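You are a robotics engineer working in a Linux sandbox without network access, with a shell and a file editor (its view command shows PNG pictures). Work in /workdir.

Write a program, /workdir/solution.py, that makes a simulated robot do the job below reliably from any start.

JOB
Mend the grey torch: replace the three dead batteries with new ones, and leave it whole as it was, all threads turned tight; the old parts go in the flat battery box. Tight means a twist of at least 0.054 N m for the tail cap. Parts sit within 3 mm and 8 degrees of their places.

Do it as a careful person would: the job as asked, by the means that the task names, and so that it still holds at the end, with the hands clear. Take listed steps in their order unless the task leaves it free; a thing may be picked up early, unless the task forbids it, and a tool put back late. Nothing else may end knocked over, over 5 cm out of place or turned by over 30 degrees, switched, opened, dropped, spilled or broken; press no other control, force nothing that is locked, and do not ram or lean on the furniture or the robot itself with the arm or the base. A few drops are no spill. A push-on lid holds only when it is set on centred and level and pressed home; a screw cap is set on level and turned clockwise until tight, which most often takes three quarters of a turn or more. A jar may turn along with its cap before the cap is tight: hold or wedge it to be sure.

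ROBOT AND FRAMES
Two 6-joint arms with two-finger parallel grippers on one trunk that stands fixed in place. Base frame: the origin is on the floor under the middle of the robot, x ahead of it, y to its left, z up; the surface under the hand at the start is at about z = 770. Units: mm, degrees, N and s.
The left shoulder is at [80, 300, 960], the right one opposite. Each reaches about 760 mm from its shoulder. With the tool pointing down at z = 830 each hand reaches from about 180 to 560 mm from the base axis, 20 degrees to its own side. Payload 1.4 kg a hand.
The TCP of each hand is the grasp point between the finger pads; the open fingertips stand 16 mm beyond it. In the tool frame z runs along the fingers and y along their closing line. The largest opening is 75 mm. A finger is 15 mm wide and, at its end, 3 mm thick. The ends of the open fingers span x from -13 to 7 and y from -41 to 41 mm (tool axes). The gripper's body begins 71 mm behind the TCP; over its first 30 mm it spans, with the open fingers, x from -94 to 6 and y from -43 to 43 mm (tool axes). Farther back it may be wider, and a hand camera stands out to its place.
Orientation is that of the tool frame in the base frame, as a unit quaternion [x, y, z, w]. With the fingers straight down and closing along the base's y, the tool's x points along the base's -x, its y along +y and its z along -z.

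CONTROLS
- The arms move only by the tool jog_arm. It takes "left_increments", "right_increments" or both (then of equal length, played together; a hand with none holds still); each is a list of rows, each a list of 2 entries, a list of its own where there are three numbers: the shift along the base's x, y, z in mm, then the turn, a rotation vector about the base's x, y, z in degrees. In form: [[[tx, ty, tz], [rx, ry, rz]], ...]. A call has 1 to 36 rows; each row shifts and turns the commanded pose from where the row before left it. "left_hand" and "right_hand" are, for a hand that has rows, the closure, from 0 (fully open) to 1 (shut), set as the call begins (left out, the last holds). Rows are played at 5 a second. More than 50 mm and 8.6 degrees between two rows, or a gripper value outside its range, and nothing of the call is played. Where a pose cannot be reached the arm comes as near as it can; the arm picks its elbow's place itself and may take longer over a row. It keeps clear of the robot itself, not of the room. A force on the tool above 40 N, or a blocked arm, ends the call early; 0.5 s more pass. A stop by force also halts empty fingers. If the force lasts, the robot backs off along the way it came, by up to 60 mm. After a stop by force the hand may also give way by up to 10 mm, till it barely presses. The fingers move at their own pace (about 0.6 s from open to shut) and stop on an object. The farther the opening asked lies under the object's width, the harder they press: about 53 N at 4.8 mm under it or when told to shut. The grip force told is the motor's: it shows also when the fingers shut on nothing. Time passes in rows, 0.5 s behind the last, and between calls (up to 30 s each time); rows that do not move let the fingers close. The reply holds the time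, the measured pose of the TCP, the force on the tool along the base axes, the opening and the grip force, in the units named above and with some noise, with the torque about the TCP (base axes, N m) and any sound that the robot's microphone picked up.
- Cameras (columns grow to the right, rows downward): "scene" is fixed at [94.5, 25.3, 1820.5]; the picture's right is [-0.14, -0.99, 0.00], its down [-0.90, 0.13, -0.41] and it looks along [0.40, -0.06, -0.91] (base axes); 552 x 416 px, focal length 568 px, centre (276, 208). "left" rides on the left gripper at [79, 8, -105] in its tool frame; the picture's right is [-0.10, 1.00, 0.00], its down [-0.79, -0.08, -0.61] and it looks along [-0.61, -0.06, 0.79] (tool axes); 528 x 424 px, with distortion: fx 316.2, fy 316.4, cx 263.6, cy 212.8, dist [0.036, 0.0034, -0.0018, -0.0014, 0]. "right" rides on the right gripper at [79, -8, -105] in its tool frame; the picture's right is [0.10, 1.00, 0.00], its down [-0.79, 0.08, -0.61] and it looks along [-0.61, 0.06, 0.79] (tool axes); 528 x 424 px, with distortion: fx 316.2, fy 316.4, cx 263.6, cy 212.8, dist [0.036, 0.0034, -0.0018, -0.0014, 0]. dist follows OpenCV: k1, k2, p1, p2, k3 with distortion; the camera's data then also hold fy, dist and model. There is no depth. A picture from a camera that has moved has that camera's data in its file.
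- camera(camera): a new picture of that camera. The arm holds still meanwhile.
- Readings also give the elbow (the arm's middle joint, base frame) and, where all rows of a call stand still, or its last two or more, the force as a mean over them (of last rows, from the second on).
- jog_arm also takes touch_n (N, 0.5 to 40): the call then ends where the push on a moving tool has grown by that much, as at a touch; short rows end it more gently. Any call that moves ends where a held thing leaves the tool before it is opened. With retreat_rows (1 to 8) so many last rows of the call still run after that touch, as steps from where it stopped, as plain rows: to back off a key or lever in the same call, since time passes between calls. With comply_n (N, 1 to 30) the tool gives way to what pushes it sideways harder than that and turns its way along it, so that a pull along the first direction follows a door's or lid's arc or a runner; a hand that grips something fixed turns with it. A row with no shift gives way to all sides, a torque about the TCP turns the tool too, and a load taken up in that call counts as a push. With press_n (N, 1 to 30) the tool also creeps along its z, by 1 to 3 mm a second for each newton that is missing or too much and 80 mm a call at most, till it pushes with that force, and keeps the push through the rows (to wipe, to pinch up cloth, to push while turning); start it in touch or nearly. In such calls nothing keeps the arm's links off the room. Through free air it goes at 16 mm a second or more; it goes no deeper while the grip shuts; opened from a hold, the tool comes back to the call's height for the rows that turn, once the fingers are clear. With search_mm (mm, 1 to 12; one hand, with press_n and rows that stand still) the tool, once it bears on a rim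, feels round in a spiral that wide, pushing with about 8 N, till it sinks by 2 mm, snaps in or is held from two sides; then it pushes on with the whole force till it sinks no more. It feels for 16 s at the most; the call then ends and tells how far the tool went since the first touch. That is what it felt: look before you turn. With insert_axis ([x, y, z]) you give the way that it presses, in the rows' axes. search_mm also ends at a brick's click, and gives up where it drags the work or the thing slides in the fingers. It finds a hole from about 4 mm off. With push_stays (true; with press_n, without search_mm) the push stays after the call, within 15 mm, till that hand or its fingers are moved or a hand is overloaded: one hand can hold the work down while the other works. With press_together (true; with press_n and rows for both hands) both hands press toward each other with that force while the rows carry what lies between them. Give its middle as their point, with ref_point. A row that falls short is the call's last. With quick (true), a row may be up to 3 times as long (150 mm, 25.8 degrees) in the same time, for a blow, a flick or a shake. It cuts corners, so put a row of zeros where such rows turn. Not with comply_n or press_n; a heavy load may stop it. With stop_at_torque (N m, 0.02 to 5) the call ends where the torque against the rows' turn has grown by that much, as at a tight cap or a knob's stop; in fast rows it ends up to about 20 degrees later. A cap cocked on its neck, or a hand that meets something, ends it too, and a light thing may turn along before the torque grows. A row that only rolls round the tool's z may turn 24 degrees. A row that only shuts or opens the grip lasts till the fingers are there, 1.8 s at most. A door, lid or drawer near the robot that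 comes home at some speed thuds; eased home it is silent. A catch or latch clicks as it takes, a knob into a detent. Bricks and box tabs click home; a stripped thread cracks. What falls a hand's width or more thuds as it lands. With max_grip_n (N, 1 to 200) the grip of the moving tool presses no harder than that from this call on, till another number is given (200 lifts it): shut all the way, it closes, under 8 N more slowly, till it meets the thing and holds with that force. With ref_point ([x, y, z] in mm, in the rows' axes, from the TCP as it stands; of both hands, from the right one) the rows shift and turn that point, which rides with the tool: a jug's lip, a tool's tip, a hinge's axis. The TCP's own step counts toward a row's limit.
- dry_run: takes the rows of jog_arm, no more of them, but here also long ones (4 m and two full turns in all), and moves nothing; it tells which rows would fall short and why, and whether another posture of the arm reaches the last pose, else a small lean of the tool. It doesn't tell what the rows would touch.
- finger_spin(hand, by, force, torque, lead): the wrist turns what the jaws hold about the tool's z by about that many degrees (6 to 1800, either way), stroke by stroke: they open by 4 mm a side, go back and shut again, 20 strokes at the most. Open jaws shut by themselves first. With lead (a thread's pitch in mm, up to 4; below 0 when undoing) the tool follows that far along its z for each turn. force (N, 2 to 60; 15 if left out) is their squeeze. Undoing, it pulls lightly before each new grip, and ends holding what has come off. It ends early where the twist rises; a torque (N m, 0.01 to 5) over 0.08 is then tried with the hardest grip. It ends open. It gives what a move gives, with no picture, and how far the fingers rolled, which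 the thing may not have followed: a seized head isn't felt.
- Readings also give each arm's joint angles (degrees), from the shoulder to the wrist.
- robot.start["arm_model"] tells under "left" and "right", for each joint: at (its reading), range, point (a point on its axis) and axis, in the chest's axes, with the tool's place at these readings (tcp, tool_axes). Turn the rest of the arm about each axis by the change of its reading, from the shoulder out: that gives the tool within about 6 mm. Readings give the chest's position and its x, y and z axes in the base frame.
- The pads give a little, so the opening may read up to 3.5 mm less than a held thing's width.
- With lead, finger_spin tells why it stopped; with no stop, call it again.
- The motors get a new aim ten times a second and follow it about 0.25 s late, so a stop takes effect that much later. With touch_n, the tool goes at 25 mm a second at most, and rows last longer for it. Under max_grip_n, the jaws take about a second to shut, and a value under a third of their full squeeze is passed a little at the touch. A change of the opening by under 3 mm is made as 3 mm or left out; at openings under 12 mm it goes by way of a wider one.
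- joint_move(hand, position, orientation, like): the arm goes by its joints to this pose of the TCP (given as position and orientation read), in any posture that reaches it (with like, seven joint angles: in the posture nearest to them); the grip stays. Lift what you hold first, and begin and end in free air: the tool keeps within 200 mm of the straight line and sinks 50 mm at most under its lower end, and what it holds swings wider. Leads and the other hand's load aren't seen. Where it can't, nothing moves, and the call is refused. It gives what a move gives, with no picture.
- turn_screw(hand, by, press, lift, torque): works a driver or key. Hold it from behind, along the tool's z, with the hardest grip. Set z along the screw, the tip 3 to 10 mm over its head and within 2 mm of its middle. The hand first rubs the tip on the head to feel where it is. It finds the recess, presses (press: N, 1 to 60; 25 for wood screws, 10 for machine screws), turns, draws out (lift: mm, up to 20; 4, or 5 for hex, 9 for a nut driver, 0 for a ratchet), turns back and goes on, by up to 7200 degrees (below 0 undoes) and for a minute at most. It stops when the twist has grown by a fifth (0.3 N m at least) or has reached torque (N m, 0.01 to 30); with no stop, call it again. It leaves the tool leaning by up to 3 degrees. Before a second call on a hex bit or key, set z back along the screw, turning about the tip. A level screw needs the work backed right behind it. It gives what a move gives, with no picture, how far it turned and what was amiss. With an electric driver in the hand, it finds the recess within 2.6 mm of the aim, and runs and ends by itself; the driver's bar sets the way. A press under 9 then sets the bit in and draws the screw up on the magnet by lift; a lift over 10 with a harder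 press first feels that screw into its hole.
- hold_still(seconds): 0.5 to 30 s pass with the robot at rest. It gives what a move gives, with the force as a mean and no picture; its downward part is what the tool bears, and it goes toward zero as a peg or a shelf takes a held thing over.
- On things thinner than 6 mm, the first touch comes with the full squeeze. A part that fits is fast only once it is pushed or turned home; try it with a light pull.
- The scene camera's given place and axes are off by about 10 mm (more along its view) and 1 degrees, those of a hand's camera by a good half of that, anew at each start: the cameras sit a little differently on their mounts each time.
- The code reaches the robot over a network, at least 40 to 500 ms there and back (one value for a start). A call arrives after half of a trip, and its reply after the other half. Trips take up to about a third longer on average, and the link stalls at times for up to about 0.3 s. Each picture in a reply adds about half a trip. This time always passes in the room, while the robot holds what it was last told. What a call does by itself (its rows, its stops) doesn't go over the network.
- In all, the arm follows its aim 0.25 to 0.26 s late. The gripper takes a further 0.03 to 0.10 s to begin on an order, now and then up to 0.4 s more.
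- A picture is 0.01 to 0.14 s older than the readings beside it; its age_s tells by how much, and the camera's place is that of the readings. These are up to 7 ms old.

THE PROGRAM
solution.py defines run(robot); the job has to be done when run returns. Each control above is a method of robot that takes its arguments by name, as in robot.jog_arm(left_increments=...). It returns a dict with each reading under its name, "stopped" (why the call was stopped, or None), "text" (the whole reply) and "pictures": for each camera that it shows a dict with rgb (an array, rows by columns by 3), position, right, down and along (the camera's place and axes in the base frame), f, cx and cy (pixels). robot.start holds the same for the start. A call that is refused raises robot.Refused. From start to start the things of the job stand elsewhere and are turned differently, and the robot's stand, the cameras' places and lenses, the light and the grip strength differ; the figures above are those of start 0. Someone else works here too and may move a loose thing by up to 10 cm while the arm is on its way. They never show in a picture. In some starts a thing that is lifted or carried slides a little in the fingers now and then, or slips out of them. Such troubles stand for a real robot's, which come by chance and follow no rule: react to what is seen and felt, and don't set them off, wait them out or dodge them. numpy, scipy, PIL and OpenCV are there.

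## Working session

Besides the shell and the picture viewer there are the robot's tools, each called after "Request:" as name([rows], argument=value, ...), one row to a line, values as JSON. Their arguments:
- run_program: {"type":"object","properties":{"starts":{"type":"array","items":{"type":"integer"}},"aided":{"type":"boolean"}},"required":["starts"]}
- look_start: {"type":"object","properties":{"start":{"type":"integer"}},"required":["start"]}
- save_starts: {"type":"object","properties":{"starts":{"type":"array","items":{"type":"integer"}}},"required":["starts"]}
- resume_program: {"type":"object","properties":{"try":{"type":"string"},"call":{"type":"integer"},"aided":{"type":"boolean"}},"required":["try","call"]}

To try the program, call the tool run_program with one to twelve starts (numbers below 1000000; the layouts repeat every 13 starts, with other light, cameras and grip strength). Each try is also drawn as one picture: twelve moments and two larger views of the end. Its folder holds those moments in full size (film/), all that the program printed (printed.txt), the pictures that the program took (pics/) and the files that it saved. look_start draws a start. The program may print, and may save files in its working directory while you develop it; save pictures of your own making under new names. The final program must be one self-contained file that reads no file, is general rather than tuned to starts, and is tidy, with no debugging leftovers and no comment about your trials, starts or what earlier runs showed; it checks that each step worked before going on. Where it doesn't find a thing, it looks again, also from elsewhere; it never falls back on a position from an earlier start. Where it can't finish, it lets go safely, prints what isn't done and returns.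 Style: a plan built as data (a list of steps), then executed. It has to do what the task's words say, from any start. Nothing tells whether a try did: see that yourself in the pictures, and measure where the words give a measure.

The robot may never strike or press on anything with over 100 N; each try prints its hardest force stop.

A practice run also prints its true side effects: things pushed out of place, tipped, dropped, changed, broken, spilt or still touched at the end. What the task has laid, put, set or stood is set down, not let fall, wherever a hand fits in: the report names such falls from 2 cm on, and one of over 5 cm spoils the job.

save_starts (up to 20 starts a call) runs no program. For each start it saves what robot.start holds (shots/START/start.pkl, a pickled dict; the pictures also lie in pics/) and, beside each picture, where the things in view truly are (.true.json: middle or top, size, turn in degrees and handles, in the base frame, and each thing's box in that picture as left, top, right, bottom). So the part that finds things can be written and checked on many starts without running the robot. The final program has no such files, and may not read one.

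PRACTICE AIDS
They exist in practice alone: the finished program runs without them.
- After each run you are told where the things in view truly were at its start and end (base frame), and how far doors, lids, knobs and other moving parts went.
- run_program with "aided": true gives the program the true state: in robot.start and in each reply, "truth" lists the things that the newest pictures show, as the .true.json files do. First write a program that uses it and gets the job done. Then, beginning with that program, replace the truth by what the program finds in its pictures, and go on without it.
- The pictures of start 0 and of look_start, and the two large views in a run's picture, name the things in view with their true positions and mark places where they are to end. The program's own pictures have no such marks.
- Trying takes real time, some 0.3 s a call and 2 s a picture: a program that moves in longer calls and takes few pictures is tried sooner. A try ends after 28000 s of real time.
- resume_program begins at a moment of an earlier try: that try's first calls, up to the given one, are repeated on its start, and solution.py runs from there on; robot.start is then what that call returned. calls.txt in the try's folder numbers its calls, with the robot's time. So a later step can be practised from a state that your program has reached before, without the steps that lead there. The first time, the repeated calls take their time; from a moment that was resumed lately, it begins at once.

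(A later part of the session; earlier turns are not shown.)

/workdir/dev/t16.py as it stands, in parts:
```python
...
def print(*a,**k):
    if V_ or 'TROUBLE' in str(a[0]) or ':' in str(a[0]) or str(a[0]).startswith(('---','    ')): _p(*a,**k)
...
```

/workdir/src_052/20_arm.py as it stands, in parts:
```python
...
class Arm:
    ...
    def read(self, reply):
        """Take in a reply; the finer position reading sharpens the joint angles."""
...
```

Request:
run_program(starts=[90,91,92,93,94,95,96,97,98,99], aided=true)

```text
start 90: the program ran to its end; ended at 1820 s after 1209 calls; force stops 0; side effects: none; picture: runs/052_start90/film.png
truly, at the start (base frame, mm): torch middle [395.0, -94.0, 822.0], turned -40.0 degrees; new white battery middle [349.0, 178.0, 798.0], turned 145.0 degrees; new white battery middle [346.0, 133.0, 798.0], turned 145.0 degrees; new white battery middle [342.0, 88.0, 798.0], turned 145.0 degrees; tail cap middle [395.0, -94.0, 867.0], turned -40.0 degrees; dynamo middle [365.0, -320.0, 791.0], turned -90.0 degrees; small gear middle [365.0, -255.0, 788.0], turned -90.0 degrees; storage cell middle [355.0, -203.0, 789.0], turned -90.0 degrees; flat alkaline battery middle [515.0, -302.0, 800.0], turned -124.0 degrees; flat alkaline battery middle [514.0, -301.0, 789.0], turned 79.0 degrees; flat battery box middle [514.0, -301.0, 791.0], turned -74.0 degrees; flat zinc carbon battery middle [514.0, -301.0, 779.0], turned -105.0 degrees; middle gear middle [260.0, -320.0, 786.0], turned -90.0 degrees; lower case middle [365.0, -455.0, 796.0], turned -90.0 degrees; untested alkaline battery middle [489.0, -417.0, 779.0], turned 157.0 degrees; test battery box middle [492.0, -430.0, 791.0], turned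 -95.0 degrees
truly, at the end (base frame, mm): torch middle [395.0, -92.0, 822.0], turned -146.0 degrees; tail cap middle [395.0, -92.0, 867.0], turned 50.0 degrees; dead battery middle [514.0, -330.0, 779.0], turned -159.0 degrees; dead battery middle [544.0, -314.0, 779.0], turned 112.0 degrees; dead battery middle [499.0, -276.0, 779.0], turned -148.0 degrees; middle gear middle [260.0, -320.0, 786.0], turned -90.0 degrees; drive gear middle [260.0, -255.0, 792.0], turned -90.0 degrees; dynamo middle [365.0, -320.0, 791.0], turned -90.0 degrees; storage cell middle [275.0, -203.0, 789.0], turned -90.0 degrees; small gear middle [365.0, -255.0, 788.0], turned -90.0 degrees; upper case middle [255.0, -455.0, 792.0], turned -90.0 degrees; storage cell middle [355.0, -203.0, 789.0], turned -90.0 degrees; assembly board middle [305.0, -455.0, 779.0], turned -90.0 degrees; lower case middle [365.0, -455.0, 796.0], turned -90.0 degrees; battery stand middle [362.0, 132.0, 781.0], turned -95.0 degrees; grey torch button middle [395.0, -92.0, 875.0], slid to -0.0 (shut 0.0, open 2.0)
truly, parts that move: grey torch button slides from 0 (shut) to 2 (open) mm: -0 at the start, -0 to -0 on the way, -0 at the end; grey torch zoom head slides from 0 (shut) to 14 (open) mm: 0 at the start, 0 to 0.4 on the way, 0.4 at the end; grey torch carrier third contact spring slides from 0 (shut) to 3 (open) mm: 1.2 at the start, -0 to 2.1 on the way, 1.5 at the end; grey torch carrier first contact spring slides from 0 (shut) to 3 (open) mm: 1.2 at the start, -0 to 2.1 on the way, 1.3 at the end; grey torch carrier second contact spring slides from 0 (shut) to 3 (open) mm: 1.5 at the start, -0 to 2.2 on the way, 1.6 at the end; test key slides from 0 (shut) to 2 (open) mm: -0 at the start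, -0 to -0 on the way, -0 at the end; tester contact spring slides from 0 (shut) to 3 (open) mm: -0 at the start, -0 to -0 on the way, -0 at the end

start 91: the program ran to its end; ended at 2112 s after 1310 calls; force stops 0; side effects: none; picture: runs/052_start91/film.png
truly, at the start (base frame, mm): torch middle [439.0, -51.0, 822.0], turned -120.0 degrees; new white battery middle [485.0, 164.0, 798.0], turned 160.0 degrees; new white battery middle [493.0, 120.0, 798.0], turned 160.0 degrees; new white battery middle [501.0, 76.0, 798.0], turned 160.0 degrees; tail cap middle [439.0, -51.0, 867.0], turned -120.0 degrees; flat battery box top [659.0, -355.0, 773.0], turned -75.0 degrees; drive gear middle [410.0, -305.0, 792.0], turned -90.0 degrees; storage cell middle [425.0, -253.0, 789.0], turned -90.0 degrees; middle gear middle [410.0, -370.0, 786.0], turned -90.0 degrees; storage cell middle [505.0, -253.0, 789.0], turned -90.0 degrees; small gear middle [515.0, -305.0, 788.0], turned -90.0 degrees; dynamo middle [515.0, -370.0, 791.0], turned -90.0 degrees; upper case middle [405.0, -505.0, 792.0], turned -90.0 degrees; assembly board middle [455.0, -505.0, 779.0], turned -90.0 degrees; battery stand middle [511.0, 123.0, 781.0], turned -80.0 degrees; lower case middle [515.0, -505.0, 796.0], turned -90.0 degrees
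truly, at the end (base frame, mm): torch middle [441.0, -53.0, 822.0], turned 104.0 degrees; tail cap middle [441.0, -53.0, 867.0], turned -38.0 degrees; dead battery middle [647.0, -335.0, 779.0], turned -142.0 degrees; dead battery middle [663.0, -398.0, 779.0], turned -167.0 degrees; dead battery middle [685.0, -375.0, 779.0], turned 111.0 degrees; flat battery box top [659.0, -359.0, 773.0], turned -77.0 degrees; drive gear middle [410.0, -305.0, 792.0], turned -90.0 degrees; middle gear middle [410.0, -370.0, 786.0], turned -90.0 degrees; storage cell middle [425.0, -253.0, 789.0], turned -90.0 degrees; upper case middle [405.0, -505.0, 792.0], turned -90.0 degrees; storage cell middle [505.0, -253.0, 789.0], turned -90.0 degrees; small gear middle [515.0, -305.0, 788.0], turned -90.0 degrees; dynamo middle [515.0, -370.0, 791.0], turned -90.0 degrees; assembly board middle [455.0, -505.0, 779.0], turned -90.0 degrees; grey torch button middle [441.0, -53.0, 875.0], slid to -0.0 (shut 0.0, open 2.0); lower case middle [515.0, -505.0, 796.0], turned -90.0 degrees
truly, parts that move: grey torch button slides from 0 (shut) to 2 (open) mm: -0 at the start, -0 to -0 on the way, -0 at the end; grey torch zoom head slides from 0 (shut) to 14 (open) mm: 0 at the start, 0 to 0.5 on the way, 0.3 at the end; grey torch carrier first contact spring slides from 0 (shut) to 3 (open) mm: 1.2 at the start, -0 to 2 on the way, 1.5 at the end; grey torch carrier second contact spring slides from 0 (shut) to 3 (open) mm: 1.5 at the start, -0 to 2.1 on the way, 1.2 at the end; grey torch carrier third contact spring slides from 0 (shut) to 3 (open) mm: 1.5 at the start, -0 to 1.9 on the way, 1.2 at the end; test key slides from 0 (shut) to 2 (open) mm: -0 at the start, -0 to -0 on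 the way, -0 at the end; tester contact spring slides from 0 (shut) to 3 (open) mm: -0 at the start, -0 to -0 on the way, -0 at the end

start 92: the program ran to its end; ended at 2387 s after 1460 calls; force stops 0; side effects: none; picture: runs/052_start92/film.png
truly, at the start (base frame, mm): torch middle [342.0, 147.0, 822.0], turned -41.0 degrees; new white battery middle [408.0, 299.0, 798.0], turned 150.0 degrees; new white battery middle [409.0, 254.0, 798.0], turned 150.0 degrees; new white battery middle [410.0, 209.0, 798.0], turned 150.0 degrees; tail cap middle [342.0, 147.0, 867.0], turned -41.0 degrees; lower case middle [415.0, -355.0, 796.0], turned -90.0 degrees; battery stand middle [427.0, 254.0, 781.0], turned -89.0 degrees; dynamo middle [415.0, -220.0, 791.0], turned -90.0 degrees; assembly board middle [355.0, -355.0, 779.0], turned -90.0 degrees; upper case middle [305.0, -355.0, 792.0], turned -90.0 degrees; middle gear middle [310.0, -220.0, 786.0], turned -90.0 degrees; grey torch button middle [342.0, 147.0, 875.0], slid to -0.0 (shut 0.0, open 2.0); small gear middle [415.0, -155.0, 788.0], turned -90.0 degrees; untested alkaline battery middle [539.0, -317.0, 779.0], turned 157.0 degrees; test battery box middle [542.0, -330.0, 791.0], turned -95.0 degrees; untested alkaline battery middle [550.0, -295.0, 779.0], turned -3.0 degrees
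truly, at the end (base frame, mm): torch middle [343.0, 150.0, 823.0], turned 126.0 degrees; tail cap middle [343.0, 150.0, 868.0], turned -19.0 degrees; dead battery middle [560.0, -234.0, 779.0], turned -161.0 degrees; dead battery middle [590.0, -207.0, 779.0], turned 115.0 degrees; flat battery box top [557.0, -197.0, 773.0], turned -70.0 degrees; upper case middle [305.0, -355.0, 792.0], turned -90.0 degrees; assembly board middle [355.0, -355.0, 779.0], turned -90.0 degrees; grey torch button middle [343.0, 150.0, 875.0], slid to -0.0 (shut 0.0, open 2.0); middle gear middle [310.0, -220.0, 786.0], turned -90.0 degrees; lower case middle [415.0, -355.0, 796.0], turned -90.0 degrees; dynamo middle [415.0, -220.0, 791.0], turned -90.0 degrees; battery stand middle [426.0, 253.0, 781.0], turned -87.0 degrees; drive gear middle [310.0, -155.0, 792.0], turned -90.0 degrees; grey torch zoom head middle [343.0, 150.0, 786.0], slid to 0.6 (shut 0.0, open 14.0); small gear middle [415.0, -155.0, 788.0], turned -90.0 degrees; lamp board middle [415.0, -490.0, 794.0], turned -90.0 degrees
truly, parts that move: grey torch button slides from 0 (shut) to 2 (open) mm: -0 at the start, -0 to -0 on the way, -0 at the end; grey torch zoom head slides from 0 (shut) to 14 (open) mm: 0 at the start, 0 to 0.7 on the way, 0.6 at the end; tester contact spring slides from 0 (shut) to 3 (open) mm: -0 at the start, -0 to -0 on the way, -0 at the end; grey torch carrier first contact spring slides from 0 (shut) to 3 (open) mm: 1.2 at the start, -0 to 1.8 on the way, 1.4 at the end; grey torch carrier third contact spring slides from 0 (shut) to 3 (open) mm: 1.2 at the start, -0 to 2.2 on the way, 1.2 at the end; grey torch carrier second contact spring slides from 0 (shut) to 3 (open) mm: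 1.4 at the start, -0 to 1.9 on the way, 1.2 at the end; test key slides from 0 (shut) to 2 (open) mm: -0 at the start, -0 to -0 on the way, -0 at the end

start 93: the program ran to its end; ended at 1784 s after 1252 calls; force stops 0; side effects: none; picture: runs/052_start93/film.png
truly, at the start (base frame, mm): torch middle [351.0, 87.0, 822.0], turned -59.0 degrees; new white battery middle [325.0, 300.0, 798.0], turned 153.0 degrees; new white battery middle [328.0, 255.0, 798.0], turned 153.0 degrees; new white battery middle [330.0, 210.0, 798.0], turned 153.0 degrees; tail cap middle [351.0, 87.0, 867.0], turned -59.0 degrees; lower case middle [365.0, -355.0, 796.0], turned -90.0 degrees; battery stand middle [346.0, 256.0, 781.0], turned -87.0 degrees; dynamo middle [365.0, -220.0, 791.0], turned -90.0 degrees; untested alkaline battery middle [489.0, -317.0, 779.0], turned 157.0 degrees; test battery box middle [492.0, -330.0, 791.0], turned -95.0 degrees; untested alkaline battery middle [500.0, -295.0, 779.0], turned -3.0 degrees; untested alkaline battery middle [492.0, -356.0, 779.0], turned 17.0 degrees; assembly board middle [305.0, -355.0, 779.0], turned -90.0 degrees; upper case middle [255.0, -355.0, 792.0], turned -90.0 degrees; small gear middle [365.0, -155.0, 788.0], turned -90.0 degrees; flat battery box middle [498.0, -178.0, 791.0], turned -59.0 degrees
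truly, at the end (base frame, mm): torch middle [350.0, 89.0, 822.0], turned 108.0 degrees; tail cap middle [350.0, 89.0, 867.0], turned -98.0 degrees; dead battery middle [533.0, -181.0, 779.0], turned 123.0 degrees; dead battery middle [509.0, -211.0, 779.0], turned -149.0 degrees; upper case middle [255.0, -355.0, 792.0], turned -90.0 degrees; assembly board middle [305.0, -355.0, 779.0], turned -90.0 degrees; battery stand middle [346.0, 256.0, 781.0], turned -88.0 degrees; lower case middle [365.0, -355.0, 796.0], turned -90.0 degrees; middle gear middle [260.0, -220.0, 786.0], turned -90.0 degrees; dynamo middle [365.0, -220.0, 791.0], turned -90.0 degrees; drive gear middle [260.0, -155.0, 792.0], turned -90.0 degrees; small gear middle [365.0, -155.0, 788.0], turned -90.0 degrees; grey torch button middle [350.0, 89.0, 875.0], slid to -0.0 (shut 0.0, open 2.0); lamp board middle [365.0, -490.0, 794.0], turned -90.0 degrees; test battery box middle [492.0, -330.0, 791.0], turned -95.0 degrees; untested alkaline battery middle [489.0, -317.0, 779.0], turned 157.0 degrees
truly, parts that move: grey torch button slides from 0 (shut) to 2 (open) mm: -0 at the start, -0 to -0 on the way, -0 at the end; grey torch zoom head slides from 0 (shut) to 14 (open) mm: 0 at the start, 0 to 0.4 on the way, 0.4 at the end; grey torch carrier second contact spring slides from 0 (shut) to 3 (open) mm: 1.2 at the start, -0 to 2.2 on the way, 1.2 at the end; grey torch carrier third contact spring slides from 0 (shut) to 3 (open) mm: 1.4 at the start, -0 to 1.9 on the way, 1.2 at the end; grey torch carrier first contact spring slides from 0 (shut) to 3 (open) mm: 1.5 at the start, -0 to 2.2 on the way, 1.2 at the end; test key slides from 0 (shut) to 2 (open) mm: -0 at the start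, -0 to -0 on the way, -0 at the end; tester contact spring slides from 0 (shut) to 3 (open) mm: -0 at the start, -0 to -0 on the way, -0 at the end

start 94: the program ran to its end; ended at 2022 s after 1165 calls; force stops 0; side effects: none; picture: runs/052_start94/film.png
truly, at the start (base frame, mm): torch middle [316.0, 228.0, 822.0], turned -39.0 degrees; new white battery middle [387.0, 355.0, 798.0], turned 149.0 degrees; new white battery middle [386.0, 310.0, 798.0], turned 149.0 degrees; new white battery middle [386.0, 265.0, 798.0], turned 149.0 degrees; tail cap middle [316.0, 228.0, 867.0], turned -39.0 degrees; lower case middle [415.0, -305.0, 796.0], turned -90.0 degrees; battery stand middle [404.0, 310.0, 781.0], turned -91.0 degrees; grey torch button middle [316.0, 228.0, 875.0], slid to -0.0 (shut 0.0, open 2.0); assembly board middle [355.0, -305.0, 779.0], turned -90.0 degrees; upper case middle [305.0, -305.0, 792.0], turned -90.0 degrees; grey torch zoom head middle [316.0, 228.0, 786.0], slid to 0.0 (shut 0.0, open 14.0); lamp board middle [415.0, -440.0, 794.0], turned -90.0 degrees; dynamo middle [415.0, -170.0, 791.0], turned -90.0 degrees; test battery box middle [542.0, -280.0, 791.0], turned -95.0 degrees; untested alkaline battery middle [542.0, -306.0, 779.0], turned 17.0 degrees; untested alkaline battery middle [539.0, -267.0, 779.0], turned 157.0 degrees
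truly, at the end (base frame, mm): torch middle [317.0, 229.0, 822.0], turned 172.0 degrees; tail cap middle [317.0, 229.0, 867.0], turned 17.0 degrees; grey torch button middle [317.0, 229.0, 875.0], slid to -0.0 (shut 0.0, open 2.0); upper case middle [305.0, -305.0, 792.0], turned -90.0 degrees; assembly board middle [355.0, -305.0, 779.0], turned -90.0 degrees; grey torch zoom head middle [317.0, 229.0, 786.0], slid to -0.0 (shut 0.0, open 14.0); lower case middle [415.0, -305.0, 796.0], turned -90.0 degrees; battery stand middle [406.0, 310.0, 781.0], turned -91.0 degrees; lamp board middle [415.0, -440.0, 794.0], turned -90.0 degrees; middle gear middle [310.0, -170.0, 786.0], turned -90.0 degrees; winding crank middle [305.0, -472.0, 790.0], turned -90.0 degrees; dynamo middle [415.0, -170.0, 791.0], turned -90.0 degrees; front lens middle [415.0, -500.0, 794.0], turned -90.0 degrees; drive gear middle [310.0, -105.0, 792.0], turned -90.0 degrees; test battery box middle [542.0, -280.0, 791.0], turned -95.0 degrees; untested alkaline battery middle [542.0, -306.0, 779.0], turned 17.0 degrees
truly, parts that move: grey torch button slides from 0 (shut) to 2 (open) mm: -0 at the start, -0 to -0 on the way, -0 at the end; grey torch zoom head slides from 0 (shut) to 14 (open) mm: 0 at the start, 0 to 0.3 on the way, -0 at the end; grey torch carrier first contact spring slides from 0 (shut) to 3 (open) mm: 1.2 at the start, -0 to 2.2 on the way, 1.2 at the end; grey torch carrier second contact spring slides from 0 (shut) to 3 (open) mm: 1.2 at the start, -0 to 2.1 on the way, 1.2 at the end; grey torch carrier third contact spring slides from 0 (shut) to 3 (open) mm: 1.2 at the start, -0 to 2.2 on the way, 1.2 at the end; test key slides from 0 (shut) to 2 (open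) mm: -0 at the start, -0 to -0 on the way, -0 at the end; tester contact spring slides from 0 (shut) to 3 (open) mm: -0 at the start, -0 to -0 on the way, -0 at the end

start 95: the program ran to its end; ended at 1995 s after 1139 calls; force stops 0; side effects: none; picture: runs/052_start95/film.png
truly, at the start (base frame, mm): torch middle [440.0, -116.0, 822.0], turned -138.0 degrees; new white battery middle [399.0, 213.0, 798.0], turned 160.0 degrees; new white battery middle [407.0, 169.0, 798.0], turned 160.0 degrees; new white battery middle [415.0, 125.0, 798.0], turned 160.0 degrees; tail cap middle [440.0, -116.0, 867.0], turned -138.0 degrees; dynamo middle [415.0, -320.0, 791.0], turned -90.0 degrees; small gear middle [415.0, -255.0, 788.0], turned -90.0 degrees; storage cell middle [405.0, -203.0, 789.0], turned -90.0 degrees; storage cell middle [325.0, -203.0, 789.0], turned -90.0 degrees; flat alkaline battery middle [533.0, -304.0, 800.0], turned -126.0 degrees; flat alkaline battery middle [533.0, -304.0, 789.0], turned 77.0 degrees; flat battery box middle [533.0, -304.0, 791.0], turned -76.0 degrees; battery stand middle [425.0, 172.0, 781.0], turned -80.0 degrees; flat zinc carbon battery middle [533.0, -304.0, 779.0], turned -106.0 degrees; lower case middle [415.0, -455.0, 796.0], turned -90.0 degrees; assembly board middle [355.0, -455.0, 779.0], turned -90.0 degrees
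truly, at the end (base frame, mm): torch middle [439.0, -115.0, 823.0], turned -29.0 degrees; tail cap middle [439.0, -115.0, 868.0], turned 175.0 degrees; dead battery middle [562.0, -317.0, 779.0], turned 101.0 degrees; dead battery middle [521.0, -280.0, 779.0], turned 32.0 degrees; dead battery middle [536.0, -342.0, 779.0], turned 19.0 degrees; flat battery box top [532.0, -304.0, 773.0], turned -76.0 degrees; middle gear middle [310.0, -320.0, 786.0], turned -90.0 degrees; drive gear middle [310.0, -255.0, 792.0], turned -90.0 degrees; dynamo middle [415.0, -320.0, 791.0], turned -90.0 degrees; upper case middle [305.0, -455.0, 792.0], turned -90.0 degrees; storage cell middle [325.0, -203.0, 789.0], turned -90.0 degrees; small gear middle [415.0, -255.0, 788.0], turned -90.0 degrees; storage cell middle [405.0, -203.0, 789.0], turned -90.0 degrees; assembly board middle [355.0, -455.0, 779.0], turned -90.0 degrees; lower case middle [415.0, -455.0, 796.0], turned -90.0 degrees; battery stand middle [425.0, 173.0, 781.0], turned -80.0 degrees
truly, parts that move: grey torch button slides from 0 (shut) to 2 (open) mm: -0 at the start, -0 to -0 on the way, -0 at the end; grey torch zoom head slides from 0 (shut) to 14 (open) mm: 0 at the start, 0 to 0.6 on the way, 0.6 at the end; grey torch carrier first contact spring slides from 0 (shut) to 3 (open) mm: 1.2 at the start, -0 to 2.1 on the way, 1.2 at the end; grey torch carrier second contact spring slides from 0 (shut) to 3 (open) mm: 1.2 at the start, -0 to 2.2 on the way, 1.5 at the end; grey torch carrier third contact spring slides from 0 (shut) to 3 (open) mm: 1.2 at the start, -0 to 2.2 on the way, 1.2 at the end; test key slides from 0 (shut) to 2 (open) mm: -0 at the start, -0 to -0 on the way, -0 at the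 end; tester contact spring slides from 0 (shut) to 3 (open) mm: -0 at the start, -0 to -0 on the way, -0 at the end

start 96: the program ran to its end; ended at 1928 s after 1288 calls; force stops 0; side effects: none; picture: runs/052_start96/film.png
truly, at the start (base frame, mm): torch middle [366.0, 173.0, 822.0], turned -62.0 degrees; new white battery middle [423.0, 131.0, 798.0], turned 154.0 degrees; new white battery middle [429.0, 41.0, 798.0], turned 154.0 degrees; tail cap middle [366.0, 173.0, 867.0], turned -62.0 degrees; flat battery box top [597.0, -340.0, 773.0], turned -89.0 degrees; drive gear middle [360.0, -305.0, 792.0], turned -90.0 degrees; storage cell middle [375.0, -253.0, 789.0], turned -90.0 degrees; small gear middle [465.0, -305.0, 788.0], turned -90.0 degrees; storage cell middle [455.0, -253.0, 789.0], turned -90.0 degrees; middle gear middle [360.0, -370.0, 786.0], turned -90.0 degrees; dynamo middle [465.0, -370.0, 791.0], turned -90.0 degrees; grey torch zoom head middle [366.0, 173.0, 786.0], slid to 0.0 (shut 0.0, open 14.0); flat alkaline battery middle [598.0, -340.0, 800.0], turned -139.0 degrees; upper case middle [355.0, -505.0, 792.0], turned -90.0 degrees; flat alkaline battery middle [598.0, -340.0, 789.0], turned 64.0 degrees; flat battery box middle [597.0, -340.0, 791.0], turned -89.0 degrees
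truly, at the end (base frame, mm): torch middle [366.0, 174.0, 822.0], turned 69.0 degrees; tail cap middle [366.0, 174.0, 867.0], turned 132.0 degrees; dead battery middle [590.0, -375.0, 779.0], turned 3.0 degrees; dead battery middle [620.0, -361.0, 779.0], turned -86.0 degrees; dead battery middle [590.0, -312.0, 779.0], turned -169.0 degrees; flat battery box top [597.0, -340.0, 773.0], turned -89.0 degrees; grey torch button middle [366.0, 174.0, 875.0], slid to -0.0 (shut 0.0, open 2.0); drive gear middle [360.0, -305.0, 792.0], turned -90.0 degrees; middle gear middle [360.0, -370.0, 786.0], turned -90.0 degrees; storage cell middle [375.0, -253.0, 789.0], turned -90.0 degrees; grey torch zoom head middle [366.0, 174.0, 786.0], slid to 0.4 (shut 0.0, open 14.0); storage cell middle [455.0, -253.0, 789.0], turned -90.0 degrees; small gear middle [465.0, -305.0, 788.0], turned -90.0 degrees; dynamo middle [465.0, -370.0, 791.0], turned -90.0 degrees; upper case middle [355.0, -505.0, 792.0], turned -90.0 degrees; assembly board middle [405.0, -505.0, 779.0], turned -90.0 degrees
truly, parts that move: grey torch zoom head slides from 0 (shut) to 14 (open) mm: 0 at the start, 0 to 0.4 on the way, 0.4 at the end; grey torch button slides from 0 (shut) to 2 (open) mm: -0 at the start, -0 to -0 on the way, -0 at the end; grey torch carrier third contact spring slides from 0 (shut) to 3 (open) mm: 1.1 at the start, -0 to 2.2 on the way, 1.5 at the end; grey torch carrier second contact spring slides from 0 (shut) to 3 (open) mm: 1.5 at the start, -0 to 2.2 on the way, 1.4 at the end; grey torch carrier first contact spring slides from 0 (shut) to 3 (open) mm: 1.2 at the start, -0 to 2.2 on the way, 1.2 at the end; test key slides from 0 (shut) to 2 (open) mm: -0 at the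 start, -0 to -0 on the way, -0 at the end; tester contact spring slides from 0 (shut) to 3 (open) mm: -0 at the start, -0 to -0 on the way, -0 at the end

start 97: the program ran to its end; ended at 1752 s after 1189 calls; force stops 0; side effects: none; picture: runs/052_start97/film.png
truly, at the start (base frame, mm): torch middle [454.0, -13.0, 822.0], turned -92.0 degrees; new white battery middle [399.0, 288.0, 798.0], turned 151.0 degrees; new white battery middle [400.0, 243.0, 798.0], turned 151.0 degrees; new white battery middle [401.0, 198.0, 798.0], turned 151.0 degrees; tail cap middle [454.0, -13.0, 867.0], turned -92.0 degrees; lower case middle [415.0, -355.0, 796.0], turned -90.0 degrees; battery stand middle [418.0, 243.0, 781.0], turned -89.0 degrees; dynamo middle [415.0, -220.0, 791.0], turned -90.0 degrees; assembly board middle [355.0, -355.0, 779.0], turned -90.0 degrees; upper case middle [305.0, -355.0, 792.0], turned -90.0 degrees; middle gear middle [310.0, -220.0, 786.0], turned -90.0 degrees; small gear middle [415.0, -155.0, 788.0], turned -90.0 degrees; untested alkaline battery middle [539.0, -317.0, 779.0], turned 157.0 degrees; test battery box middle [542.0, -330.0, 791.0], turned -95.0 degrees; untested alkaline battery middle [550.0, -295.0, 779.0], turned -3.0 degrees; untested alkaline battery middle [542.0, -356.0, 779.0], turned 17.0 degrees
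truly, at the end (base frame, mm): torch middle [458.0, -11.0, 822.0], turned 109.0 degrees; tail cap middle [458.0, -11.0, 867.0], turned -90.0 degrees; dead battery middle [597.0, -207.0, 779.0], turned 78.0 degrees; dead battery middle [571.0, -148.0, 779.0], turned 3.0 degrees; upper case middle [305.0, -355.0, 792.0], turned -90.0 degrees; assembly board middle [355.0, -355.0, 779.0], turned -90.0 degrees; middle gear middle [310.0, -220.0, 786.0], turned -90.0 degrees; lower case middle [415.0, -355.0, 796.0], turned -90.0 degrees; dynamo middle [415.0, -220.0, 791.0], turned -90.0 degrees; battery stand middle [419.0, 243.0, 781.0], turned -88.0 degrees; drive gear middle [310.0, -155.0, 792.0], turned -90.0 degrees; small gear middle [415.0, -155.0, 788.0], turned -90.0 degrees; lamp board middle [415.0, -490.0, 794.0], turned -90.0 degrees; storage cell middle [325.0, -103.0, 789.0], turned -90.0 degrees; winding crank middle [305.0, -522.0, 790.0], turned -90.0 degrees; storage cell middle [405.0, -103.0, 789.0], turned -90.0 degrees
truly, parts that move: grey torch button slides from 0 (shut) to 2 (open) mm: -0 at the start, -0 to -0 on the way, -0 at the end; grey torch zoom head slides from 0 (shut) to 14 (open) mm: 0 at the start, 0 to 0.5 on the way, 0.2 at the end; grey torch carrier second contact spring slides from 0 (shut) to 3 (open) mm: 1.2 at the start, -0 to 2.2 on the way, 1.5 at the end; grey torch carrier third contact spring slides from 0 (shut) to 3 (open) mm: 1.4 at the start, -0 to 2.3 on the way, 1.2 at the end; grey torch carrier first contact spring slides from 0 (shut) to 3 (open) mm: 1.6 at the start, -0 to 2.1 on the way, 1.2 at the end; test key slides from 0 (shut) to 2 (open) mm: -0 at the start, -0 to -0 on the way, -0 at the end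; tester contact spring slides from 0 (shut) to 3 (open) mm: -0 at the start, -0 to -0 on the way, -0 at the end

start 98: the program ran to its end; ended at 2199 s after 1228 calls; force stops 0; side effects: none; picture: runs/052_start98/film.png
truly, at the start (base frame, mm): torch middle [357.0, 90.0, 822.0], turned -37.0 degrees; new white battery middle [373.0, 336.0, 798.0], turned 141.0 degrees; new white battery middle [366.0, 291.0, 798.0], turned 141.0 degrees; new white battery middle [360.0, 247.0, 798.0], turned 141.0 degrees; tail cap middle [357.0, 90.0, 867.0], turned -37.0 degrees; flat battery box top [520.0, -107.0, 773.0], turned -76.0 degrees; lower case middle [365.0, -305.0, 796.0], turned -90.0 degrees; battery stand middle [384.0, 289.0, 781.0], turned -98.0 degrees; test battery box middle [492.0, -280.0, 791.0], turned -95.0 degrees; assembly board middle [305.0, -305.0, 779.0], turned -90.0 degrees; untested alkaline battery middle [492.0, -306.0, 779.0], turned 17.0 degrees; untested alkaline battery middle [489.0, -267.0, 779.0], turned 157.0 degrees; untested alkaline battery middle [500.0, -245.0, 779.0], turned -3.0 degrees; dynamo middle [365.0, -170.0, 791.0], turned -90.0 degrees; lamp board middle [365.0, -440.0, 794.0], turned -90.0 degrees; rechargeable battery middle [528.0, -391.0, 779.0], turned -38.0 degrees
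truly, at the end (base frame, mm): torch middle [357.0, 89.0, 822.0], turned 127.0 degrees; tail cap middle [357.0, 89.0, 867.0], turned -92.0 degrees; dead battery middle [520.0, -140.0, 779.0], turned 19.0 degrees; upper case middle [255.0, -305.0, 792.0], turned -90.0 degrees; assembly board middle [305.0, -305.0, 779.0], turned -90.0 degrees; lower case middle [365.0, -305.0, 796.0], turned -90.0 degrees; battery stand middle [385.0, 289.0, 781.0], turned -98.0 degrees; lamp board middle [365.0, -440.0, 794.0], turned -90.0 degrees; middle gear middle [260.0, -170.0, 786.0], turned -90.0 degrees; dynamo middle [365.0, -170.0, 791.0], turned -90.0 degrees; winding crank middle [255.0, -472.0, 790.0], turned -90.0 degrees; grey torch button middle [357.0, 89.0, 875.0], slid to -0.0 (shut 0.0, open 2.0); front lens middle [365.0, -500.0, 794.0], turned -90.0 degrees; test battery box middle [492.0, -280.0, 791.0], turned -95.0 degrees; untested alkaline battery middle [492.0, -306.0, 779.0], turned 17.0 degrees; drive gear middle [260.0, -105.0, 792.0], turned -90.0 degrees
truly, parts that move: grey torch button slides from 0 (shut) to 2 (open) mm: -0 at the start, -0 to -0 on the way, -0 at the end; grey torch zoom head slides from 0 (shut) to 14 (open) mm: 0 at the start, 0 to 0.5 on the way, 0.5 at the end; grey torch carrier first contact spring slides from 0 (shut) to 3 (open) mm: 1.2 at the start, -0 to 2.3 on the way, 1.3 at the end; grey torch carrier second contact spring slides from 0 (shut) to 3 (open) mm: 1.2 at the start, -0 to 2.1 on the way, 1.2 at the end; grey torch carrier third contact spring slides from 0 (shut) to 3 (open) mm: 1.2 at the start, -0 to 2.1 on the way, 1.2 at the end; test key slides from 0 (shut) to 2 (open) mm: -0 at the start, -0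 to -0 on the way, -0 at the end; tester contact spring slides from 0 (shut) to 3 (open) mm: -0 at the start, -0 to -0 on the way, -0 at the end

start 99: the program ran to its end; ended at 2084 s after 1276 calls; force stops 0; side effects: none; picture: runs/052_start99/film.png
truly, at the start (base frame, mm): torch middle [289.0, 167.0, 822.0], turned -109.0 degrees; new white battery middle [367.0, 214.0, 798.0], turned 139.0 degrees; new white battery middle [358.0, 169.0, 798.0], turned 139.0 degrees; new white battery middle [350.0, 125.0, 798.0], turned 139.0 degrees; tail cap middle [289.0, 167.0, 867.0], turned -109.0 degrees; flat battery box top [521.0, -308.0, 773.0], turned -81.0 degrees; dynamo middle [365.0, -320.0, 791.0], turned -90.0 degrees; small gear middle [365.0, -255.0, 788.0], turned -90.0 degrees; storage cell middle [355.0, -203.0, 789.0], turned -90.0 degrees; flat alkaline battery middle [522.0, -308.0, 800.0], turned -131.0 degrees; flat alkaline battery middle [522.0, -308.0, 789.0], turned 72.0 degrees; flat battery box middle [521.0, -308.0, 791.0], turned -81.0 degrees; flat zinc carbon battery middle [521.0, -308.0, 779.0], turned -111.0 degrees; middle gear middle [260.0, -320.0, 786.0], turned -90.0 degrees; battery stand middle [376.0, 166.0, 781.0], turned -100.0 degrees; drive gear middle [260.0, -255.0, 792.0], turned -90.0 degrees
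truly, at the end (base frame, mm): torch middle [286.0, 169.0, 822.0], turned -18.0 degrees; tail cap middle [286.0, 169.0, 867.0], turned 148.0 degrees; dead battery middle [518.0, -343.0, 779.0], turned -172.0 degrees; dead battery middle [553.0, -323.0, 779.0], turned -81.0 degrees; dead battery middle [511.0, -278.0, 779.0], turned -160.0 degrees; flat battery box top [521.0, -308.0, 773.0], turned -81.0 degrees; grey torch button middle [286.0, 169.0, 875.0], slid to -0.0 (shut 0.0, open 2.0); middle gear middle [260.0, -320.0, 786.0], turned -90.0 degrees; dynamo middle [365.0, -320.0, 791.0], turned -90.0 degrees; drive gear middle [260.0, -255.0, 792.0], turned -90.0 degrees; small gear middle [365.0, -255.0, 788.0], turned -90.0 degrees; storage cell middle [275.0, -203.0, 789.0], turned -90.0 degrees; storage cell middle [355.0, -203.0, 789.0], turned -90.0 degrees; upper case middle [255.0, -455.0, 792.0], turned -90.0 degrees; grey torch zoom head middle [286.0, 169.0, 786.0], slid to 0.4 (shut 0.0, open 14.0); lower case middle [365.0, -455.0, 796.0], turned -90.0 degrees
truly, parts that move: grey torch button slides from 0 (shut) to 2 (open) mm: -0 at the start, -0 to -0 on the way, -0 at the end; grey torch zoom head slides from 0 (shut) to 14 (open) mm: 0 at the start, 0 to 0.5 on the way, 0.4 at the end; grey torch carrier third contact spring slides from 0 (shut) to 3 (open) mm: 1.2 at the start, -0 to 1.8 on the way, 1.2 at the end; grey torch carrier second contact spring slides from 0 (shut) to 3 (open) mm: 1.5 at the start, -0 to 2.3 on the way, 1.5 at the end; grey torch carrier first contact spring slides from 0 (shut) to 3 (open) mm: 1.2 at the start, -0 to 2.3 on the way, 1.1 at the end; tester contact spring slides from 0 (shut) to 3 (open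) mm: -0 at the start, -0 to -0 on the way, -0 at the end; test key slides from 0 (shut) to 2 (open) mm: -0 at the start, -0 to -0 on the way, -0 at the end
```

```bash
cd /workdir; for s in 90 91 92 93 94 95 96 97 98 99; do echo "--- $s"; grep -B1 TROUBLE runs/052_start$s/log.txt | grep -v '^--' | cut -c1-170; grep FAILED runs/052_start$s/log.txt; tail -1 runs/052_start$s/log.txt; done
```

```text
--- 90
pull out dead cell 2: stopped in row 5 (left hand): the held thing left the tool; the commanded pose is now the measured one
  TROUBLE 497 ['carry_out', 'pull_cell', 'comes_free', 'press', 'play']
== mark 1209 t=1820 end 18:48 725 MB
--- 91
pull out dead cell 3: it cannot be seen which way round a dead cell lies
  TROUBLE 713 ['carry_out', 'pull_cell']
box dead cell 1: the dead cell is not where it should be
  TROUBLE 1167 ['carry_out', 'box_cell', 'hold', 'pick', 'close_in', 'measure']
box dead cell 1: there is no room or reach to pick up the dead cell
  TROUBLE 1178 ['carry_out', 'box_cell', 'hold', 'pick', 'choose_grip', 'choose']
== mark 1310 t=2112 end 18:57 748 MB
--- 92
pull out dead cell 2: stopped in row 5 (left hand): the held thing left the tool; the commanded pose is now the measured one
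  TROUBLE 532 ['carry_out', 'pull_cell', 'comes_free', 'press', 'play']
put in new cell 2: stopped in row 21 (left hand): the held thing left the tool; the commanded pose is now the measured one
  TROUBLE 617 ['carry_out', 'put_in_cell', 'seat_cell', 'close_in', 'travel', 'follow', 'play']
put in new cell 2: there is no room or reach to pick up the new cell
  TROUBLE 632 ['carry_out', 'put_in_cell', 'seat_cell', 'hold', 'pick', 'choose_grip', 'choose']
put in new cell 2: there is no room or reach to pick up the new cell
  TROUBLE 638 ['carry_out', 'put_in_cell', 'seat_cell', 'hold', 'pick', 'choose_grip', 'choose']
put in new cell 2: the right hand fell short
  TROUBLE 649 ['carry_out', 'empty_hands', 'put_down', 'set_down', 'go', 'follow']
put in new cell 2: the left hand got no proper hold of the new cell
  TROUBLE 684 ['carry_out', 'put_in_cell', 'seat_cell', 'hold', 'pick', 'grip']
put in new cell 2: the new cell is not where it should be
  TROUBLE 692 ['carry_out', 'put_in_cell', 'seat_cell', 'hold', 'pick', 'close_in', 'measure']
put in new cell 2: the left hand does not get to the new cell
  TROUBLE 784 ['carry_out', 'put_in_cell', 'seat_cell', 'hold', 'pick']
box dead cell 2: the dead cell is not where it should be
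  TROUBLE 1339 ['carry_out', 'box_cell', 'hold', 'pick', 'close_in', 'measure']
box dead cell 2: there is no room or reach to pick up the dead cell
  TROUBLE 1374 ['carry_out', 'box_cell', 'hold', 'pick', 'choose_grip', 'choose']
== mark 1460 t=2387 end 19:04 759 MB
--- 93
== mark 1252 t=1784 end 18:49 730 MB
--- 94
== mark 1165 t=2022 end 18:56 748 MB
--- 95
== mark 1139 t=1995 end 18:53 759 MB
--- 96
put in new cell 3: the left hand got no proper hold of the new cell
  TROUBLE 815 ['carry_out', 'put_in_cell', 'seat_cell', 'hold', 'pick', 'grip']
== mark 1288 t=1928 end 18:53 760 MB
--- 97
== mark 1189 t=1752 end 18:46 730 MB
--- 98
== mark 1228 t=2199 end 19:00 731 MB
--- 99
stand the torch up in its place: the torch is not where it should be
  TROUBLE 1204 ['carry_out', 'stand_torch', 'put_down', 'set_down', 'measure']
stand the torch up in its place: there is no room or reach to pick up the torch
  TROUBLE 1243 ['carry_out', 'stand_torch', 'take_tail', 'hold', 'pick', 'choose_grip', 'choose']
== mark 1276 t=2083 end 18:56 733 MB
```

```bash
cd /workdir; for s in 90 91 92 93 94 95 96 97 98 99; do echo "--- $s"; grep "T dead battery" runs/052_start$s/log.txt | tail -3 | cut -c1-100;  grep "T flat battery box" runs/052_start$s/log.txt | tail -1| cut -c1-100; grep -A1 twists runs/052_start$s/log.txt | grep -v "^==" | tr -d '\n' | rev | cut -c1-110 | rev; echo; done; ls runs/052_start90 | head -50 | tr '\n' ' '
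```

```text
--- 90
    T dead battery [514.0, -330.0, 779.0] yaw -159.0 tilt 85 [774.0, 785.0] 
    T dead battery [544.0, -314.0, 779.0] yaw 112.0 tilt 131 [772.0, 787.0] 
    T dead battery [499.0, -276.0, 779.0] yaw -148.0 tilt 9 [773.0, 785.0] 
    T flat battery box [514.0, -301.0, 791.0] yaw -74.0 tilt 0 [770.0, 812.0] 

--- 91
    T dead battery [647.0, -335.0, 779.0] yaw -142.0 tilt 136 [772.0, 787.0] 
    T dead battery [663.0, -398.0, 779.0] yaw -167.0 tilt 80 [773.0, 785.0] 
    T dead battery [685.0, -375.0, 779.0] yaw 111.0 tilt 96 [774.0, 785.0] 
    T flat battery box [659.0, -359.0, 791.0] yaw -77.0 tilt 0 [770.0, 812.0] 

--- 92
    T dead battery [541.0, -163.0, 779.0] yaw 26.0 tilt 70 [773.0, 786.0] 
    T dead battery [560.0, -234.0, 779.0] yaw -161.0 tilt 7 [774.0, 785.0] 
    T dead battery [590.0, -207.0, 779.0] yaw 115.0 tilt 127 [772.0, 786.0] 
    T flat battery box [557.0, -197.0, 791.0] yaw -70.0 tilt 0 [770.0, 812.0] 

--- 93
    T dead battery [533.0, -181.0, 779.0] yaw 123.0 tilt 23 [772.0, 786.0] 
    T dead battery [481.0, -161.0, 779.0] yaw 48.0 tilt 90 [774.0, 784.0] 
    T dead battery [509.0, -211.0, 779.0] yaw -149.0 tilt 14 [773.0, 786.0] 
    T flat battery box [498.0, -178.0, 791.0] yaw -60.0 tilt 0 [770.0, 812.0] 

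--- 94
    T dead battery [540.0, -95.0, 779.0] yaw 27.0 tilt 31 [772.0, 786.0] 
    T dead battery [586.0, -140.0, 779.0] yaw 109.0 tilt 45 [772.0, 786.0] 
    T dead battery [558.0, -161.0, 779.0] yaw -163.0 tilt 49 [772.0, 787.0] 
    T flat battery box [556.0, -125.0, 791.0] yaw -77.0 tilt 0 [770.0, 812.0] 

--- 95
    T dead battery [562.0, -317.0, 779.0] yaw 101.0 tilt 19 [773.0, 786.0] 
    T dead battery [521.0, -280.0, 779.0] yaw 32.0 tilt 79 [773.0, 785.0] 
    T dead battery [536.0, -342.0, 779.0] yaw 19.0 tilt 23 [772.0, 786.0] 
    T flat battery box [532.0, -304.0, 791.0] yaw -76.0 tilt 0 [770.0, 812.0] 

--- 96
    T dead battery [590.0, -375.0, 779.0] yaw 3.0 tilt 33 [772.0, 786.0] 
    T dead battery [620.0, -361.0, 779.0] yaw -86.0 tilt 14 [773.0, 786.0] 
    T dead battery [590.0, -312.0, 779.0] yaw -169.0 tilt 98 [774.0, 785.0] 
    T flat battery box [597.0, -340.0, 791.0] yaw -89.0 tilt 0 [770.0, 812.0] 

--- 97
    T dead battery [597.0, -207.0, 779.0] yaw 78.0 tilt 67 [772.0, 786.0] 
    T dead battery [571.0, -148.0, 779.0] yaw 3.0 tilt 21 [773.0, 786.0] 
    T dead battery [557.0, -218.0, 779.0] yaw -12.0 tilt 148 [772.0, 786.0] 
    T flat battery box [573.0, -182.0, 791.0] yaw -102.0 tilt 0 [770.0, 812.0] 

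--- 98
    T dead battery [508.0, -77.0, 779.0] yaw 30.0 tilt 55 [772.0, 786.0] 
    T dead battery [520.0, -140.0, 779.0] yaw 19.0 tilt 12 [773.0, 785.0] 
    T dead battery [550.0, -122.0, 779.0] yaw 108.0 tilt 4 [774.0, 785.0] 
    T flat battery box [520.0, -107.0, 791.0] yaw -76.0 tilt 0 [770.0, 812.0] 

--- 99
    T dead battery [518.0, -343.0, 779.0] yaw -172.0 tilt 10 [773.0, 785.0] 
    T dead battery [553.0, -323.0, 779.0] yaw -81.0 tilt 171 [773.0, 785.0] 
    T dead battery [511.0, -278.0, 779.0] yaw -160.0 tilt 45 [772.0, 787.0] 
    T flat battery box [521.0, -308.0, 791.0] yaw -81.0 tilt 0 [770.0, 812.0] 

calls.txt film film.png log.pkl log.txt pics printed.txt solution.py state_1059.pkl state_1080.pkl state_1087.pkl state_1115.pkl state_1148.pkl state_1187.pkl state_119.pkl state_1205.pkl state_1209.pkl state_185.pkl state_200.pkl state_239.pkl state_302.pkl state_319.pkl state_350.pkl state_427.pkl state_540.pkl state_553.pkl state_581.pkl state_656.pkl state_72.pkl state_729.pkl state_740.pkl state_761.pkl state_833.pkl state_84.pkl state_915.pkl views.pkl bash: rev: command not found
bash: rev: command not found
bash: rev: command not found
bash: rev: command not found
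bash: rev: command not found
bash: rev: command not found
bash: rev: command not found
bash: rev: command not found
bash: rev: command not found
bash: rev: command not found
bash: rev: command not found
bash: rev: command not found
bash: rev: command not found
bash: rev: command not found
bash: rev: command not found
bash: rev: command not found
bash: rev: command not found
bash: rev: command not found
bash: rev: command not found
bash: rev: command not found
```

```bash
cd /workdir; python3 - <<'E'
import re
for s in range(90,100):
    t=open(f'runs/052_start{s}/log.txt').read()
    m=re.findall(r'twists \[(.*?)\]',t,re.S)
    print(s,[ (len(x.split()),x.split()[-5:]) for x in m], re.findall(r'contact \d+ ([-\d.]{4})',t))
E
sed -n '/mark.*find the flat/,/mark.*box dead cell 1/p' runs/052_start91/log.txt | cut -c1-200
```

```text
90 [(29, ['0.02', '0.05', '0.07', '0.14', '0.35'])] ['-0.0', '0.48']
91 [(29, ['0.03', '0.04', '0.08', '0.12', '0.32'])] ['0.23']
92 [(29, ['0.05', '0.04', '0.05', '0.14', '0.34'])] ['0.30']
93 [(29, ['0.06', '0.03', '0.07', '0.15', '0.37'])] ['0.02', '0.18']
94 [(29, ['0.03', '0.03', '0.08', '0.11', '0.28'])] ['-0.0', '0.35']
95 [(29, ['0.05', '0.07', '0.07', '0.14', '0.39'])] ['0.19']
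96 [(29, ['0.05', '0.01', '0.09', '0.16', '0.46'])] ['0.35']
97 [(29, ['0.03', '0.01', '0.07', '0.16', '0.45'])] ['0.22']
98 [(29, ['0.05', '0.04', '0.09', '0.15', '0.28'])] ['-0.0', '0.46']
99 [(29, ['0.03', '0.03', '0.07', '0.16', '0.42'])] ['0.22']
== mark 1164 t=1878 find the flat battery box 18:45 320 MB
  choose pick up the dead cell [-0.01  0.  ] 1.3
  measure 1167 r dead cell [-1.2  0.  -0.2  0.   0.   0.3] 0.0
box dead cell 1: the dead cell is not where it should be
  TROUBLE 1167 ['carry_out', 'box_cell', 'hold', 'pick', 'close_in', 'measure']
  choose look [  0.29  -0.27 111.21 311.22] 0.32
  choose look [  0.3    0.27 142.48 310.09] 0.21
  choose look [ -0.25   0.32  91.31 310.  ] 0.28
  spot dead cell [0.78, 0.78, 0.57, 0.57] [(array([435.,  70., 772.]), 1.06), (array([434.,  70., 772.]), 1.06), (array([418., -30., 771.]), 0.95), (array([418., -30., 771.]), 0.95)]
  choose pick up the dead cell [0. 0.] 102.98
    cost [1.49] [0. 0.]
      [('right', array([ 46.,  64.,  51.,  51., 104.,  44.]), np.float64(26.0))] room [-1.8]
      [('right', array([ 48.,  57.,  53.,  56., 104.,  45.]), np.float64(27.0))] room [42.9]
      [('right', array([ 46.,  62.,  46.,  58., 104.,  44.]), np.float64(21.0))] room [30.9]
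  choose pick up the dead cell [0.12 0.56] 103.28
    cost [1.72] [0.1 0.6]
      [('right', array([ 45.,  68.,  44.,  54., 103.,  43.]), np.float64(19.0))] room [-2.1]
      [('right', array([ 47.,  60.,  47.,  59., 104.,  44.]), np.float64(22.0))] room [42.6]
      [('right', array([ 45.,  66.,  38.,  62., 103.,  43.]), np.float64(13.0))] room [30.6]
  choose pick up the dead cell [2.46 0.5 ] 102.2
    cost [0.31] [2.5 0.5]
      [('left', array([26., 61., 59., 61., 87., 27.]), np.float64(23.0))] room [-4.2]
      [('left', array([26., 57., 52., 70., 87., 27.]), np.float64(13.0))] room [-8.]
      [('left', array([26., 58., 55., 67., 87., 27.]), np.float64(16.0))] room [3.]
box dead cell 1: there is no room or reach to pick up the dead cell
  TROUBLE 1178 ['carry_out', 'box_cell', 'hold', 'pick', 'choose_grip', 'choose']
  choose pick up the dead cell [-0.  0.] 4.33
  measure 1185 r dead cell [ 1.3  0.2  0.1 -0.   0.2 -0.1] 0.91
  measure 1188 r dead cell [ 0.4  0.6  0.  -0.   0.1  0.1] 0.87
  measure 1190 r dead cell [-0.7  0.8 -0.3 -0.   0.1  0.1] 0.74
  grip 1196 dead cell 9.2
  measure 1198 r dead cell [ 0.  0.  0. -0.  0. -0.] 0.0
  choose reach into the box [ 1.61 -7.27 -5.52 13.1 ] 3.38
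  room [12.2  2.5]
  measure 1200 r dead cell [ 0.  0.  0. -0.  0.  0.] 0.0
  box 1200 [ 1.3  3.7  0.3 -0.   0.2 -0.4] 0.47111273844014556
  measure 1206 r dead cell [ 0. -0.  0.  0.  0. -0.] 0.0
  box 1206 [-1.8 -2.9  0.2  0.  -0.3  0.2] 0.4721655537616319
    T dead battery [647.0, -332.0, 779.0] yaw -140.0 tilt 143 [772.0, 786.0] 
    T dead battery [420.0, -28.0, 775.0] yaw -180.0 tilt 12 [769.0, 781.0] 
    T flat battery box [659.0, -355.0, 773.0] yaw -75.0 tilt None  
    T flat battery box [659.0, -355.0, 791.0] yaw -75.0 tilt 0 [770.0, 812.0] 
== mark 1219 t=1965 box dead cell 1 18:50 747 MB
```

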